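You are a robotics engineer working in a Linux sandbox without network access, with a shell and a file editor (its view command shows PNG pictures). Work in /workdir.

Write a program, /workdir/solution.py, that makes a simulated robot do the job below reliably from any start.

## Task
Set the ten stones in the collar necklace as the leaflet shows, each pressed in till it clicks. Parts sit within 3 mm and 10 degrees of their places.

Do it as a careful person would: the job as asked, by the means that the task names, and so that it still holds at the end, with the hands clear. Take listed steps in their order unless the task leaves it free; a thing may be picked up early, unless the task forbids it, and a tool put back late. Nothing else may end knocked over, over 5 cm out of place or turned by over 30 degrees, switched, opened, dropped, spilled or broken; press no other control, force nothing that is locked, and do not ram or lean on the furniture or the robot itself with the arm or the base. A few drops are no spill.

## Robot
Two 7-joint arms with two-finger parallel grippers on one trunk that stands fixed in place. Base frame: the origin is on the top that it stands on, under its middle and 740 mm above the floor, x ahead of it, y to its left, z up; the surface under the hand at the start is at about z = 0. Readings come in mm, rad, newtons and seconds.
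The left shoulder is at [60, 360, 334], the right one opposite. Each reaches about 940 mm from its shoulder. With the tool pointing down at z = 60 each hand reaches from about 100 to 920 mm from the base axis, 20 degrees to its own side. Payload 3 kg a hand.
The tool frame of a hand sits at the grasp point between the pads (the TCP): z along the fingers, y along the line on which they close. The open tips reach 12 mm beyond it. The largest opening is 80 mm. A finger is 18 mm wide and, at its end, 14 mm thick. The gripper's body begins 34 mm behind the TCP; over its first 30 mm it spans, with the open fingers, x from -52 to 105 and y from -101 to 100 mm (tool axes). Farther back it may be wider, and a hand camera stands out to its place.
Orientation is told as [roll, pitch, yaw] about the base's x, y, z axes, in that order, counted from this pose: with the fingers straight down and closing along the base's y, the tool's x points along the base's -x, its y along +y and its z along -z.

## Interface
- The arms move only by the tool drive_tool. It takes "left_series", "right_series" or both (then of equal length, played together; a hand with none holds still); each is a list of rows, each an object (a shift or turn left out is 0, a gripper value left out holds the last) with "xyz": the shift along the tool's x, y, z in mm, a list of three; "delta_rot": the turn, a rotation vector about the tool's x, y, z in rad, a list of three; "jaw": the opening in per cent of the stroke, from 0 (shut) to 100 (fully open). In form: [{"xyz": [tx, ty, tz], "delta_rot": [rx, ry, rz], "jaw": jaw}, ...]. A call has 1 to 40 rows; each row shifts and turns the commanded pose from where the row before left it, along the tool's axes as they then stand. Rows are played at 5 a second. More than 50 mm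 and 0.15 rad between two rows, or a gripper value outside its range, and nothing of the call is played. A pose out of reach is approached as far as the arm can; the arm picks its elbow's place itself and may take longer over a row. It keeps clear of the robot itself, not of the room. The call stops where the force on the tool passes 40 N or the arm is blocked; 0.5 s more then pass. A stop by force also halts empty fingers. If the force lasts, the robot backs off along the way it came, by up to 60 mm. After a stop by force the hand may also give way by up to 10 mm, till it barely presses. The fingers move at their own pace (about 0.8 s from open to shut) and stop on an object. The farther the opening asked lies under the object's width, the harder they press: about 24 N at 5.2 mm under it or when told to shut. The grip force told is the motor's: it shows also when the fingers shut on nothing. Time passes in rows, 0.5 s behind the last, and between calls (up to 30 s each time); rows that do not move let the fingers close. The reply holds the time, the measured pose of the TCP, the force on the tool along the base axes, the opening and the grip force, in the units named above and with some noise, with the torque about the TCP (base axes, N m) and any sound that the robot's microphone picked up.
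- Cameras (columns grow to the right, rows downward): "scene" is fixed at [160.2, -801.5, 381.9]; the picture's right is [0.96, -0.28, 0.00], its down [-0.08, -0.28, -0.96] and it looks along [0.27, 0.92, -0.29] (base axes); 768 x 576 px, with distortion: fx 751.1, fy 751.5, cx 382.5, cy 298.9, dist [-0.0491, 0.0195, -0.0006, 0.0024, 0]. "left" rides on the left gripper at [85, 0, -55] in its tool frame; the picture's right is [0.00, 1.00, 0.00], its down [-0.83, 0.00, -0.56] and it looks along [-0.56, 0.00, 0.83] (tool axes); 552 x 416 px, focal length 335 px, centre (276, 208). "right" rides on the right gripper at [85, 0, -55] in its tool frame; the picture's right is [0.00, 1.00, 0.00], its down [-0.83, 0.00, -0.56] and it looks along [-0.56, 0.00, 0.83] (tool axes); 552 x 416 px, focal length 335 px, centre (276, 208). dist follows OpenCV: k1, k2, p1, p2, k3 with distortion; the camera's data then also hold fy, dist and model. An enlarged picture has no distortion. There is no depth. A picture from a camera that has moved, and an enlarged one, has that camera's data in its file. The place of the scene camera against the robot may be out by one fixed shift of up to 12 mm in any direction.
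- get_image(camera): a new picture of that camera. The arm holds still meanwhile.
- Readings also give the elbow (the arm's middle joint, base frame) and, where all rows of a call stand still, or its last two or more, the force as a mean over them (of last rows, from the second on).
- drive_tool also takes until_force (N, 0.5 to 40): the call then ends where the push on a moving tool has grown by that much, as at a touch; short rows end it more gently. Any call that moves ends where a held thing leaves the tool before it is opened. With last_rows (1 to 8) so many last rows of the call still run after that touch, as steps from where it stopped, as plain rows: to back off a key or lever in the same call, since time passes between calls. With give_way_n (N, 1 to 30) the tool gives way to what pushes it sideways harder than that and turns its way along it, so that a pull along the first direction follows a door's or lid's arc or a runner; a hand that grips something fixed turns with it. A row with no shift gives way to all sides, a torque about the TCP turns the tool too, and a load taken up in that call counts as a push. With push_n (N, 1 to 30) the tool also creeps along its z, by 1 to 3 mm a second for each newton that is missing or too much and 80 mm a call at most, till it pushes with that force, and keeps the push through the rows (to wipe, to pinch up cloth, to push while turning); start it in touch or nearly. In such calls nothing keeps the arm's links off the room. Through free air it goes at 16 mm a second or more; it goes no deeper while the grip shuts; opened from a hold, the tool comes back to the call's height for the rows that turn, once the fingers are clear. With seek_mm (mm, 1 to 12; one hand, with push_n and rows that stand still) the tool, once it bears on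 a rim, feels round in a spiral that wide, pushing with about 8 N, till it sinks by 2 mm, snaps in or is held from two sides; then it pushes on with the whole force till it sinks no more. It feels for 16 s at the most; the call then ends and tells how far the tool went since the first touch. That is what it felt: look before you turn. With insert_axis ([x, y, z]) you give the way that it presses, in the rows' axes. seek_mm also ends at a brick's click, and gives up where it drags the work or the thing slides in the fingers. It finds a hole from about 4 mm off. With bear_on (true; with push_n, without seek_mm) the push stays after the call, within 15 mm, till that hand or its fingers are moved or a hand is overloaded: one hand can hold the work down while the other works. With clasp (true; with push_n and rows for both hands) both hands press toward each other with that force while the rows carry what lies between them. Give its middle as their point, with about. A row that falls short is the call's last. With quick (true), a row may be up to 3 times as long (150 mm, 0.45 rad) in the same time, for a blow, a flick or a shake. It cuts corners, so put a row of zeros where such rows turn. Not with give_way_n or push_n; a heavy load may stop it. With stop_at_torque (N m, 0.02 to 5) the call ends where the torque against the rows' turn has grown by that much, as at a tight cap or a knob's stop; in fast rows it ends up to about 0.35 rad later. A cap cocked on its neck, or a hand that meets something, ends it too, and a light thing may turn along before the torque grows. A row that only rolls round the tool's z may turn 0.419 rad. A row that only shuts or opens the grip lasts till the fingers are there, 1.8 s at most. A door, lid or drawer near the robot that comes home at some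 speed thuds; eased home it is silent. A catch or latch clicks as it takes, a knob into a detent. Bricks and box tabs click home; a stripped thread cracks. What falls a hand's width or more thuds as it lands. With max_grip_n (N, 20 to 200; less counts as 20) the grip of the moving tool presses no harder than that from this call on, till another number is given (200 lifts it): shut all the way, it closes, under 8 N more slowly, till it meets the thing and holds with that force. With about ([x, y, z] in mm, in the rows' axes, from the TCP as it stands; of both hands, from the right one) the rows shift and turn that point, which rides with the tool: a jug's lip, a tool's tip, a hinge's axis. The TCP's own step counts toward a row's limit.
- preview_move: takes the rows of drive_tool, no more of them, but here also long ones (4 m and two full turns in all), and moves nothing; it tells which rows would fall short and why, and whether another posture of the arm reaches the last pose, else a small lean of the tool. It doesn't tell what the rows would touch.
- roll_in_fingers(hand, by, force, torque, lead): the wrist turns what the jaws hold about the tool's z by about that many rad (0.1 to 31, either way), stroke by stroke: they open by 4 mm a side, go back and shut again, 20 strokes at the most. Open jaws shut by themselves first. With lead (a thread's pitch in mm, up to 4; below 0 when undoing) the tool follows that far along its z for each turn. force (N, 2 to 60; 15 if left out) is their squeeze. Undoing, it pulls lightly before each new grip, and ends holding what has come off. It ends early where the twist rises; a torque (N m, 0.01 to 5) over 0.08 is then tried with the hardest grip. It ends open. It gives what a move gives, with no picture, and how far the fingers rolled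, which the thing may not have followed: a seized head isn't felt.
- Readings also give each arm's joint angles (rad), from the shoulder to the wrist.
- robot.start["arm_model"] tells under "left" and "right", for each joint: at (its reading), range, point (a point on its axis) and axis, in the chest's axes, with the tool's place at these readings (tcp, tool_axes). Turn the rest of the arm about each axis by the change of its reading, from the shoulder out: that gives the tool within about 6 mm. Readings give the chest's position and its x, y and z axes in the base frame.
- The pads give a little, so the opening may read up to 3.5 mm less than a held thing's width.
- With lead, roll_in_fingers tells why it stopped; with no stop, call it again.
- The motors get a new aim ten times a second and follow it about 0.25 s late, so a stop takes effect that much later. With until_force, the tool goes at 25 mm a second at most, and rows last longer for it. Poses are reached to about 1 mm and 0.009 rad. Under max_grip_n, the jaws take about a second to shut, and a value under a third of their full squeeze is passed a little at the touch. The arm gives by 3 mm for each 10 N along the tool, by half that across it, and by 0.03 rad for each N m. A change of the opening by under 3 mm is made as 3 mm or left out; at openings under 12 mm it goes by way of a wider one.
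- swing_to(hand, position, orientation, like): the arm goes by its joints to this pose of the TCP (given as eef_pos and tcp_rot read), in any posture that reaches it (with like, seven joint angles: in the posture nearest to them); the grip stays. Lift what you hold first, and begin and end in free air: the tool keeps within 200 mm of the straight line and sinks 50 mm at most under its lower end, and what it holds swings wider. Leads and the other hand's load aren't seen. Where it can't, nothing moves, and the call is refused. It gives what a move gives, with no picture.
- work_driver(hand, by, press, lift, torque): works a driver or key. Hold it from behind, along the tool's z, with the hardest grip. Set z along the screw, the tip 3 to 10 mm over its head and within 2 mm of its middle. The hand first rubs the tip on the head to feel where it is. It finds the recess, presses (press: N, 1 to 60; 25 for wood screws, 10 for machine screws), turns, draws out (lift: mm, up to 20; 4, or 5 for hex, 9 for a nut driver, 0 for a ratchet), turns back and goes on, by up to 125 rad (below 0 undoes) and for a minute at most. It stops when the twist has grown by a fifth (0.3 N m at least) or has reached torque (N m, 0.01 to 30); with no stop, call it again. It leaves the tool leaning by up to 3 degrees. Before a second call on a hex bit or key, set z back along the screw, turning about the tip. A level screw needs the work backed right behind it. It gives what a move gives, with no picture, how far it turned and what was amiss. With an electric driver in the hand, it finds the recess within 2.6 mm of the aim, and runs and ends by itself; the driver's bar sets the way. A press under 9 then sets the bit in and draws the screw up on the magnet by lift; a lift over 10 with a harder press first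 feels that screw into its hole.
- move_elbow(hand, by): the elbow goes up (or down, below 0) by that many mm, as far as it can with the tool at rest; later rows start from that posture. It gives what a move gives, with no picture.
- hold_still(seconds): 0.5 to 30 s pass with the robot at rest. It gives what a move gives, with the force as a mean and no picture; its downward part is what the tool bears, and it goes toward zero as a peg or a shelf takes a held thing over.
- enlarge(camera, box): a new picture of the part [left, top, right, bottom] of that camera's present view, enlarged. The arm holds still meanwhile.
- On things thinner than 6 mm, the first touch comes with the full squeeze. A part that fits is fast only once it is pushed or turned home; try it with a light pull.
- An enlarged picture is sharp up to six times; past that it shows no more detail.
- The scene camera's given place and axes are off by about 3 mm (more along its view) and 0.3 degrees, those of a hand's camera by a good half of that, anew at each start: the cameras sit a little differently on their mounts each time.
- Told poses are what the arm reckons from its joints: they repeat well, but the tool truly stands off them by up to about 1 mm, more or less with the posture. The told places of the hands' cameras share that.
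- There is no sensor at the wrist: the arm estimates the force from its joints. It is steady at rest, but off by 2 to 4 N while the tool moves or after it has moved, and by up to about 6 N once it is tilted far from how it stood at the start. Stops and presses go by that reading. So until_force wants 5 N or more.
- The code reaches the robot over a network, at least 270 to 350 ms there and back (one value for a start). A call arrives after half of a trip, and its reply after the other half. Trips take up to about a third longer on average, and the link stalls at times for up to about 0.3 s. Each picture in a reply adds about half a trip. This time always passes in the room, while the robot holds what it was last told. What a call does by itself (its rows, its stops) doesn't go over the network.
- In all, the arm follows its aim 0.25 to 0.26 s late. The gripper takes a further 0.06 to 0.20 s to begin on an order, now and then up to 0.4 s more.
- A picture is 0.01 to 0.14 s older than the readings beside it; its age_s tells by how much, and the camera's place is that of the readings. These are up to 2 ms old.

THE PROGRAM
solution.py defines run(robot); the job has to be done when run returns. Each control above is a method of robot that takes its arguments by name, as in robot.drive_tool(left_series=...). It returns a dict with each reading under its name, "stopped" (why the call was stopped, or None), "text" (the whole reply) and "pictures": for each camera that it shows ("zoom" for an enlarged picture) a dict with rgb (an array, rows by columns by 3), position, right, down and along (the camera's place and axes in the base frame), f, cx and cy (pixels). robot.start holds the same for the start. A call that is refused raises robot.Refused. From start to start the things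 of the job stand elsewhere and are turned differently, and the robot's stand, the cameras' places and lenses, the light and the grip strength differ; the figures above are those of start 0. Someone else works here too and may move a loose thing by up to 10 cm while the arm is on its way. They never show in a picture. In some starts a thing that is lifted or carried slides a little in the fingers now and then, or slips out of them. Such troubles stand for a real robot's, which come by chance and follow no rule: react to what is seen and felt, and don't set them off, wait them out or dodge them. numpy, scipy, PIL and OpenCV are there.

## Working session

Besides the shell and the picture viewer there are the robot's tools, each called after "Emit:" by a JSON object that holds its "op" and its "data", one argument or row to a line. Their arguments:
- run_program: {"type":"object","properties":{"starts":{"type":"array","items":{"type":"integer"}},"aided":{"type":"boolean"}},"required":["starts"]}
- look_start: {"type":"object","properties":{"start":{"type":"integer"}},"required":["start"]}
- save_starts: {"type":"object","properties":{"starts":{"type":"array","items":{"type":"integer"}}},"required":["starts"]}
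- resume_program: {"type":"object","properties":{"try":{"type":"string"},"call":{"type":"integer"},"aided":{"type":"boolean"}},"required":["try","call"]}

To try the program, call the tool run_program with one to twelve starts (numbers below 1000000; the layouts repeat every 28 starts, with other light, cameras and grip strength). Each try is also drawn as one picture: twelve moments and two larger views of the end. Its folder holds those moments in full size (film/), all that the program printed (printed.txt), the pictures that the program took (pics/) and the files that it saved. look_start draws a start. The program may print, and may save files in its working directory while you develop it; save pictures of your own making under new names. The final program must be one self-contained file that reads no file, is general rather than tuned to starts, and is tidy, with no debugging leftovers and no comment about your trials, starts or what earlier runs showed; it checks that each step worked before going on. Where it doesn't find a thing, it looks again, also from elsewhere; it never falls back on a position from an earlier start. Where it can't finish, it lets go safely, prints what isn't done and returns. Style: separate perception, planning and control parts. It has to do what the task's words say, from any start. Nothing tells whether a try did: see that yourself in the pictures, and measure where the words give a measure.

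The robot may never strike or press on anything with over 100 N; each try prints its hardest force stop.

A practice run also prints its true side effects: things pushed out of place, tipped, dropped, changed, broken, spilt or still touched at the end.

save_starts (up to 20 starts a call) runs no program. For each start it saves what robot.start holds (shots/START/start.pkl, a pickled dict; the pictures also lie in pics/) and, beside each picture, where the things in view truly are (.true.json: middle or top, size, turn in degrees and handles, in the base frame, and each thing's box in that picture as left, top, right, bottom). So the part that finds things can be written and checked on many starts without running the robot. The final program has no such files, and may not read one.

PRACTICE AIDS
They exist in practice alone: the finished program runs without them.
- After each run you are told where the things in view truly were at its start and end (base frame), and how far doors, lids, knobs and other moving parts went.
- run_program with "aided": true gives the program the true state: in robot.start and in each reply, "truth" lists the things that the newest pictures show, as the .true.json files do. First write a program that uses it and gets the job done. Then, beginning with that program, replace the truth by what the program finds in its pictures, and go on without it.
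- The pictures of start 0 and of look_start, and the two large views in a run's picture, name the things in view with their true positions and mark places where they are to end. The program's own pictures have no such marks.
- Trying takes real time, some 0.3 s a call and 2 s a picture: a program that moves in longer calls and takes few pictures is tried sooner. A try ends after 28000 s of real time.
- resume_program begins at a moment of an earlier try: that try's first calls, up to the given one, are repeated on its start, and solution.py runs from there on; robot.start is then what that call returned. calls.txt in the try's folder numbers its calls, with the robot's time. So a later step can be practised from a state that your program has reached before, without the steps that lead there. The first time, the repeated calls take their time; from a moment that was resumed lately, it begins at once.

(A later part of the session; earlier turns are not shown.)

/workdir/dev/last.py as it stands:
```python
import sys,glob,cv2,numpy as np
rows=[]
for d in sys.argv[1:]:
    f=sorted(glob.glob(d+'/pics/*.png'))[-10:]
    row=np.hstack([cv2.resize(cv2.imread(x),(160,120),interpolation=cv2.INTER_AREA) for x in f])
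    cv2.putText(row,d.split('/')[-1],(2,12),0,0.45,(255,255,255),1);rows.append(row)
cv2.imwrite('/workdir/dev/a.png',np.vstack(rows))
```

```bash
cd /workdir; md5sum solution.py dev/sol_063.py runs/063_start70012/solution.py runs/065_start70039/solution.py; cat runs/06[345]_start*/printed.txt | sed -E 's/^[a-z]+ [a-z]+ stone: //; s/the (left|right) hand stopped in row [0-9]+ \((left|right) hand\): //' | sort | uniq -c; echo "tries with a slip:" $(grep -l "left the tool" runs/06[345]_start*/printed.txt | wc -l); grep -n -i -E "note\(|open\(|truth|start [0-9]|debug|TODO|trial" solution.py; python3 dev/last.py runs/06[345]_start* && python3 - <<'E'
import cv2
a=cv2.imread('/workdir/dev/a.png'); h=a.shape[0]//2
import numpy as np
b=np.hstack([a[:h],a[h:]]); cv2.imwrite('/workdir/dev/a.png',cv2.resize(b,None,fx=0.6,fy=0.6,interpolation=cv2.INTER_AREA))
E
```

```text
d1efbe66169e22e315a4c0ebef5ecc87  solution.py
d1efbe66169e22e315a4c0ebef5ecc87  dev/sol_063.py
d1efbe66169e22e315a4c0ebef5ecc87  runs/063_start70012/solution.py
d1efbe66169e22e315a4c0ebef5ecc87  runs/065_start70039/solution.py
     28 All ten stones are set.
      8 the held thing left the tool; the commanded pose is now the measured one
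      1 the stone cannot be set as it sits in the fingers
      1 the stone has shifted in the fingers
      7 the stone is no longer where it was
      5 the stone needs another grip
tries with a slip: 6
377:        def misses(trial):
379:                ((view.pixels(transform(placement(trial, view), points)) - pixels) * normals).sum(1)
```

View /workdir/dev/a.png

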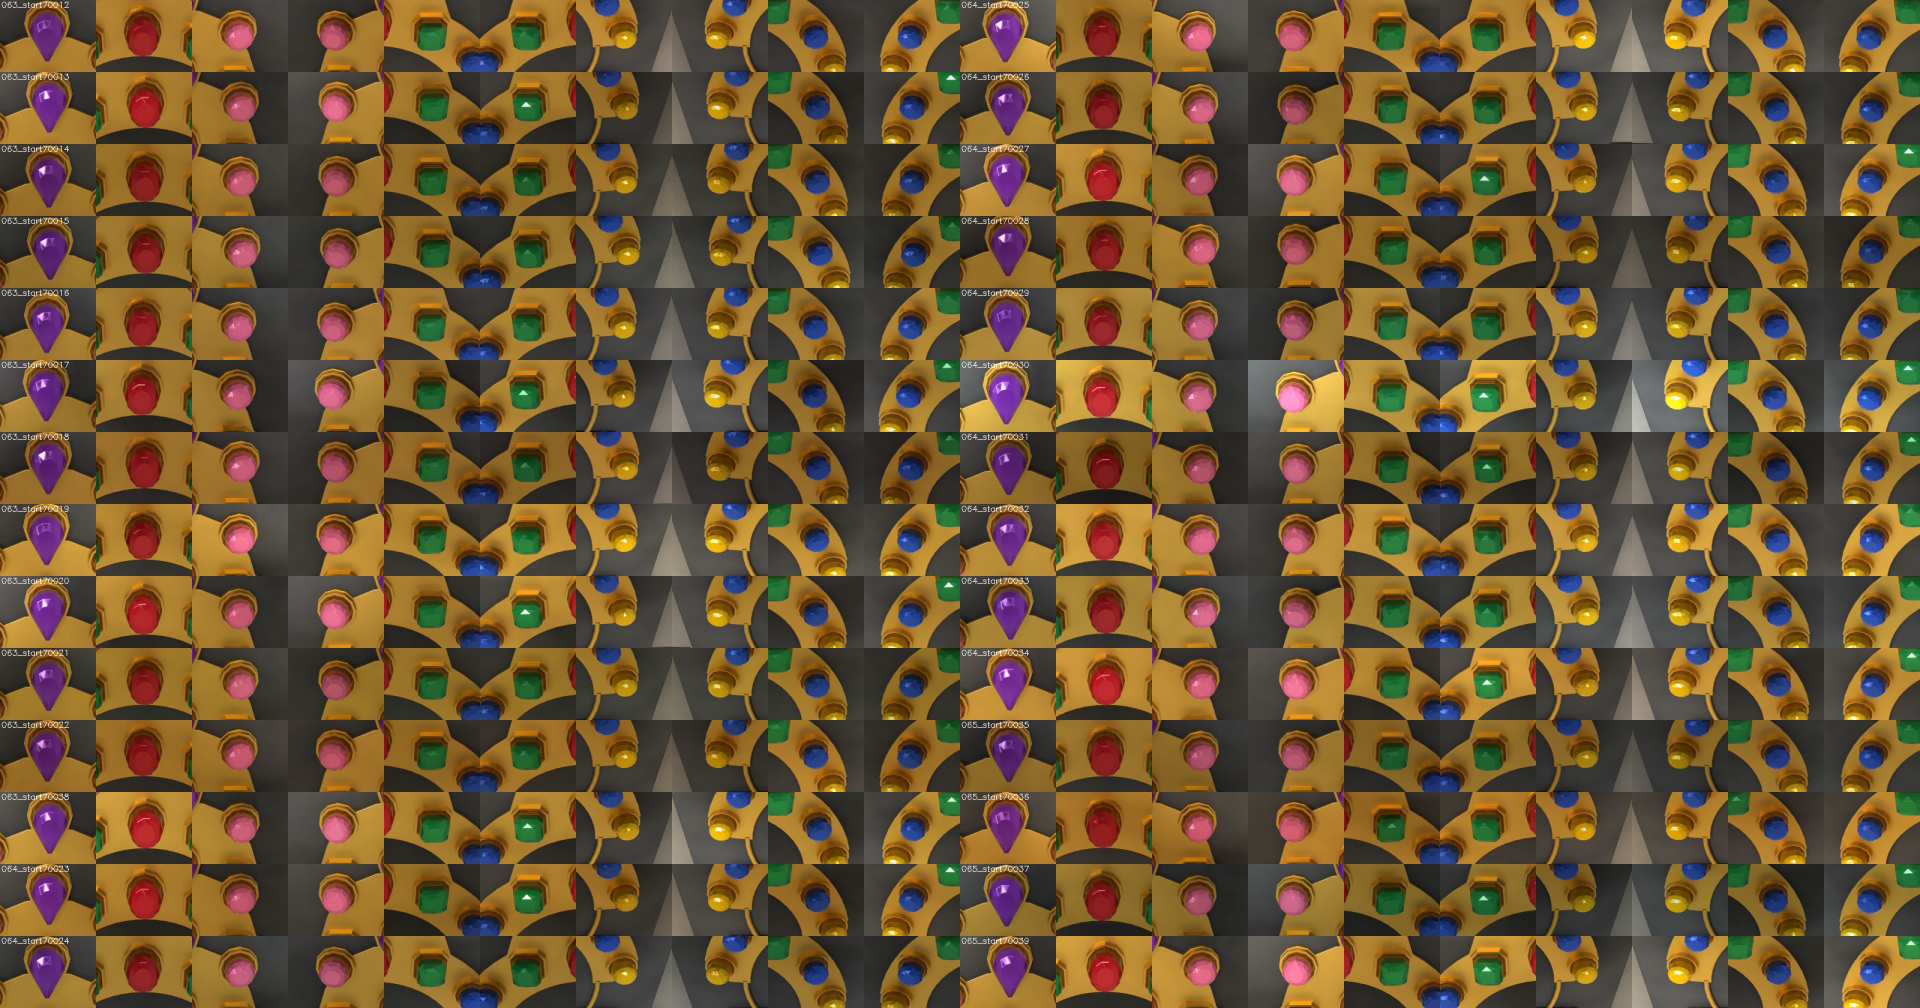

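View /workdir/runs/063_start70021/film.png

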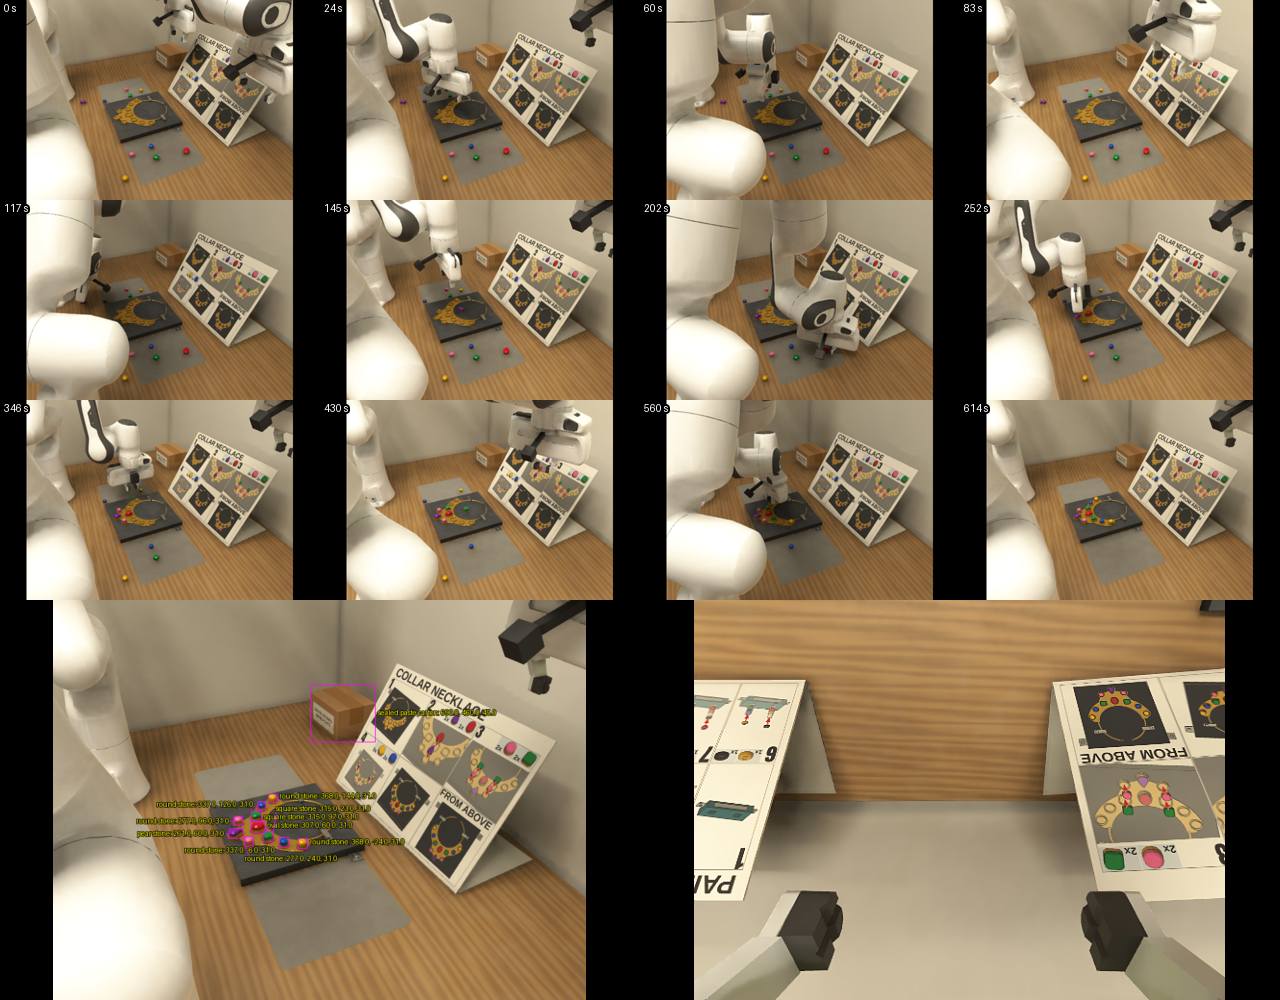

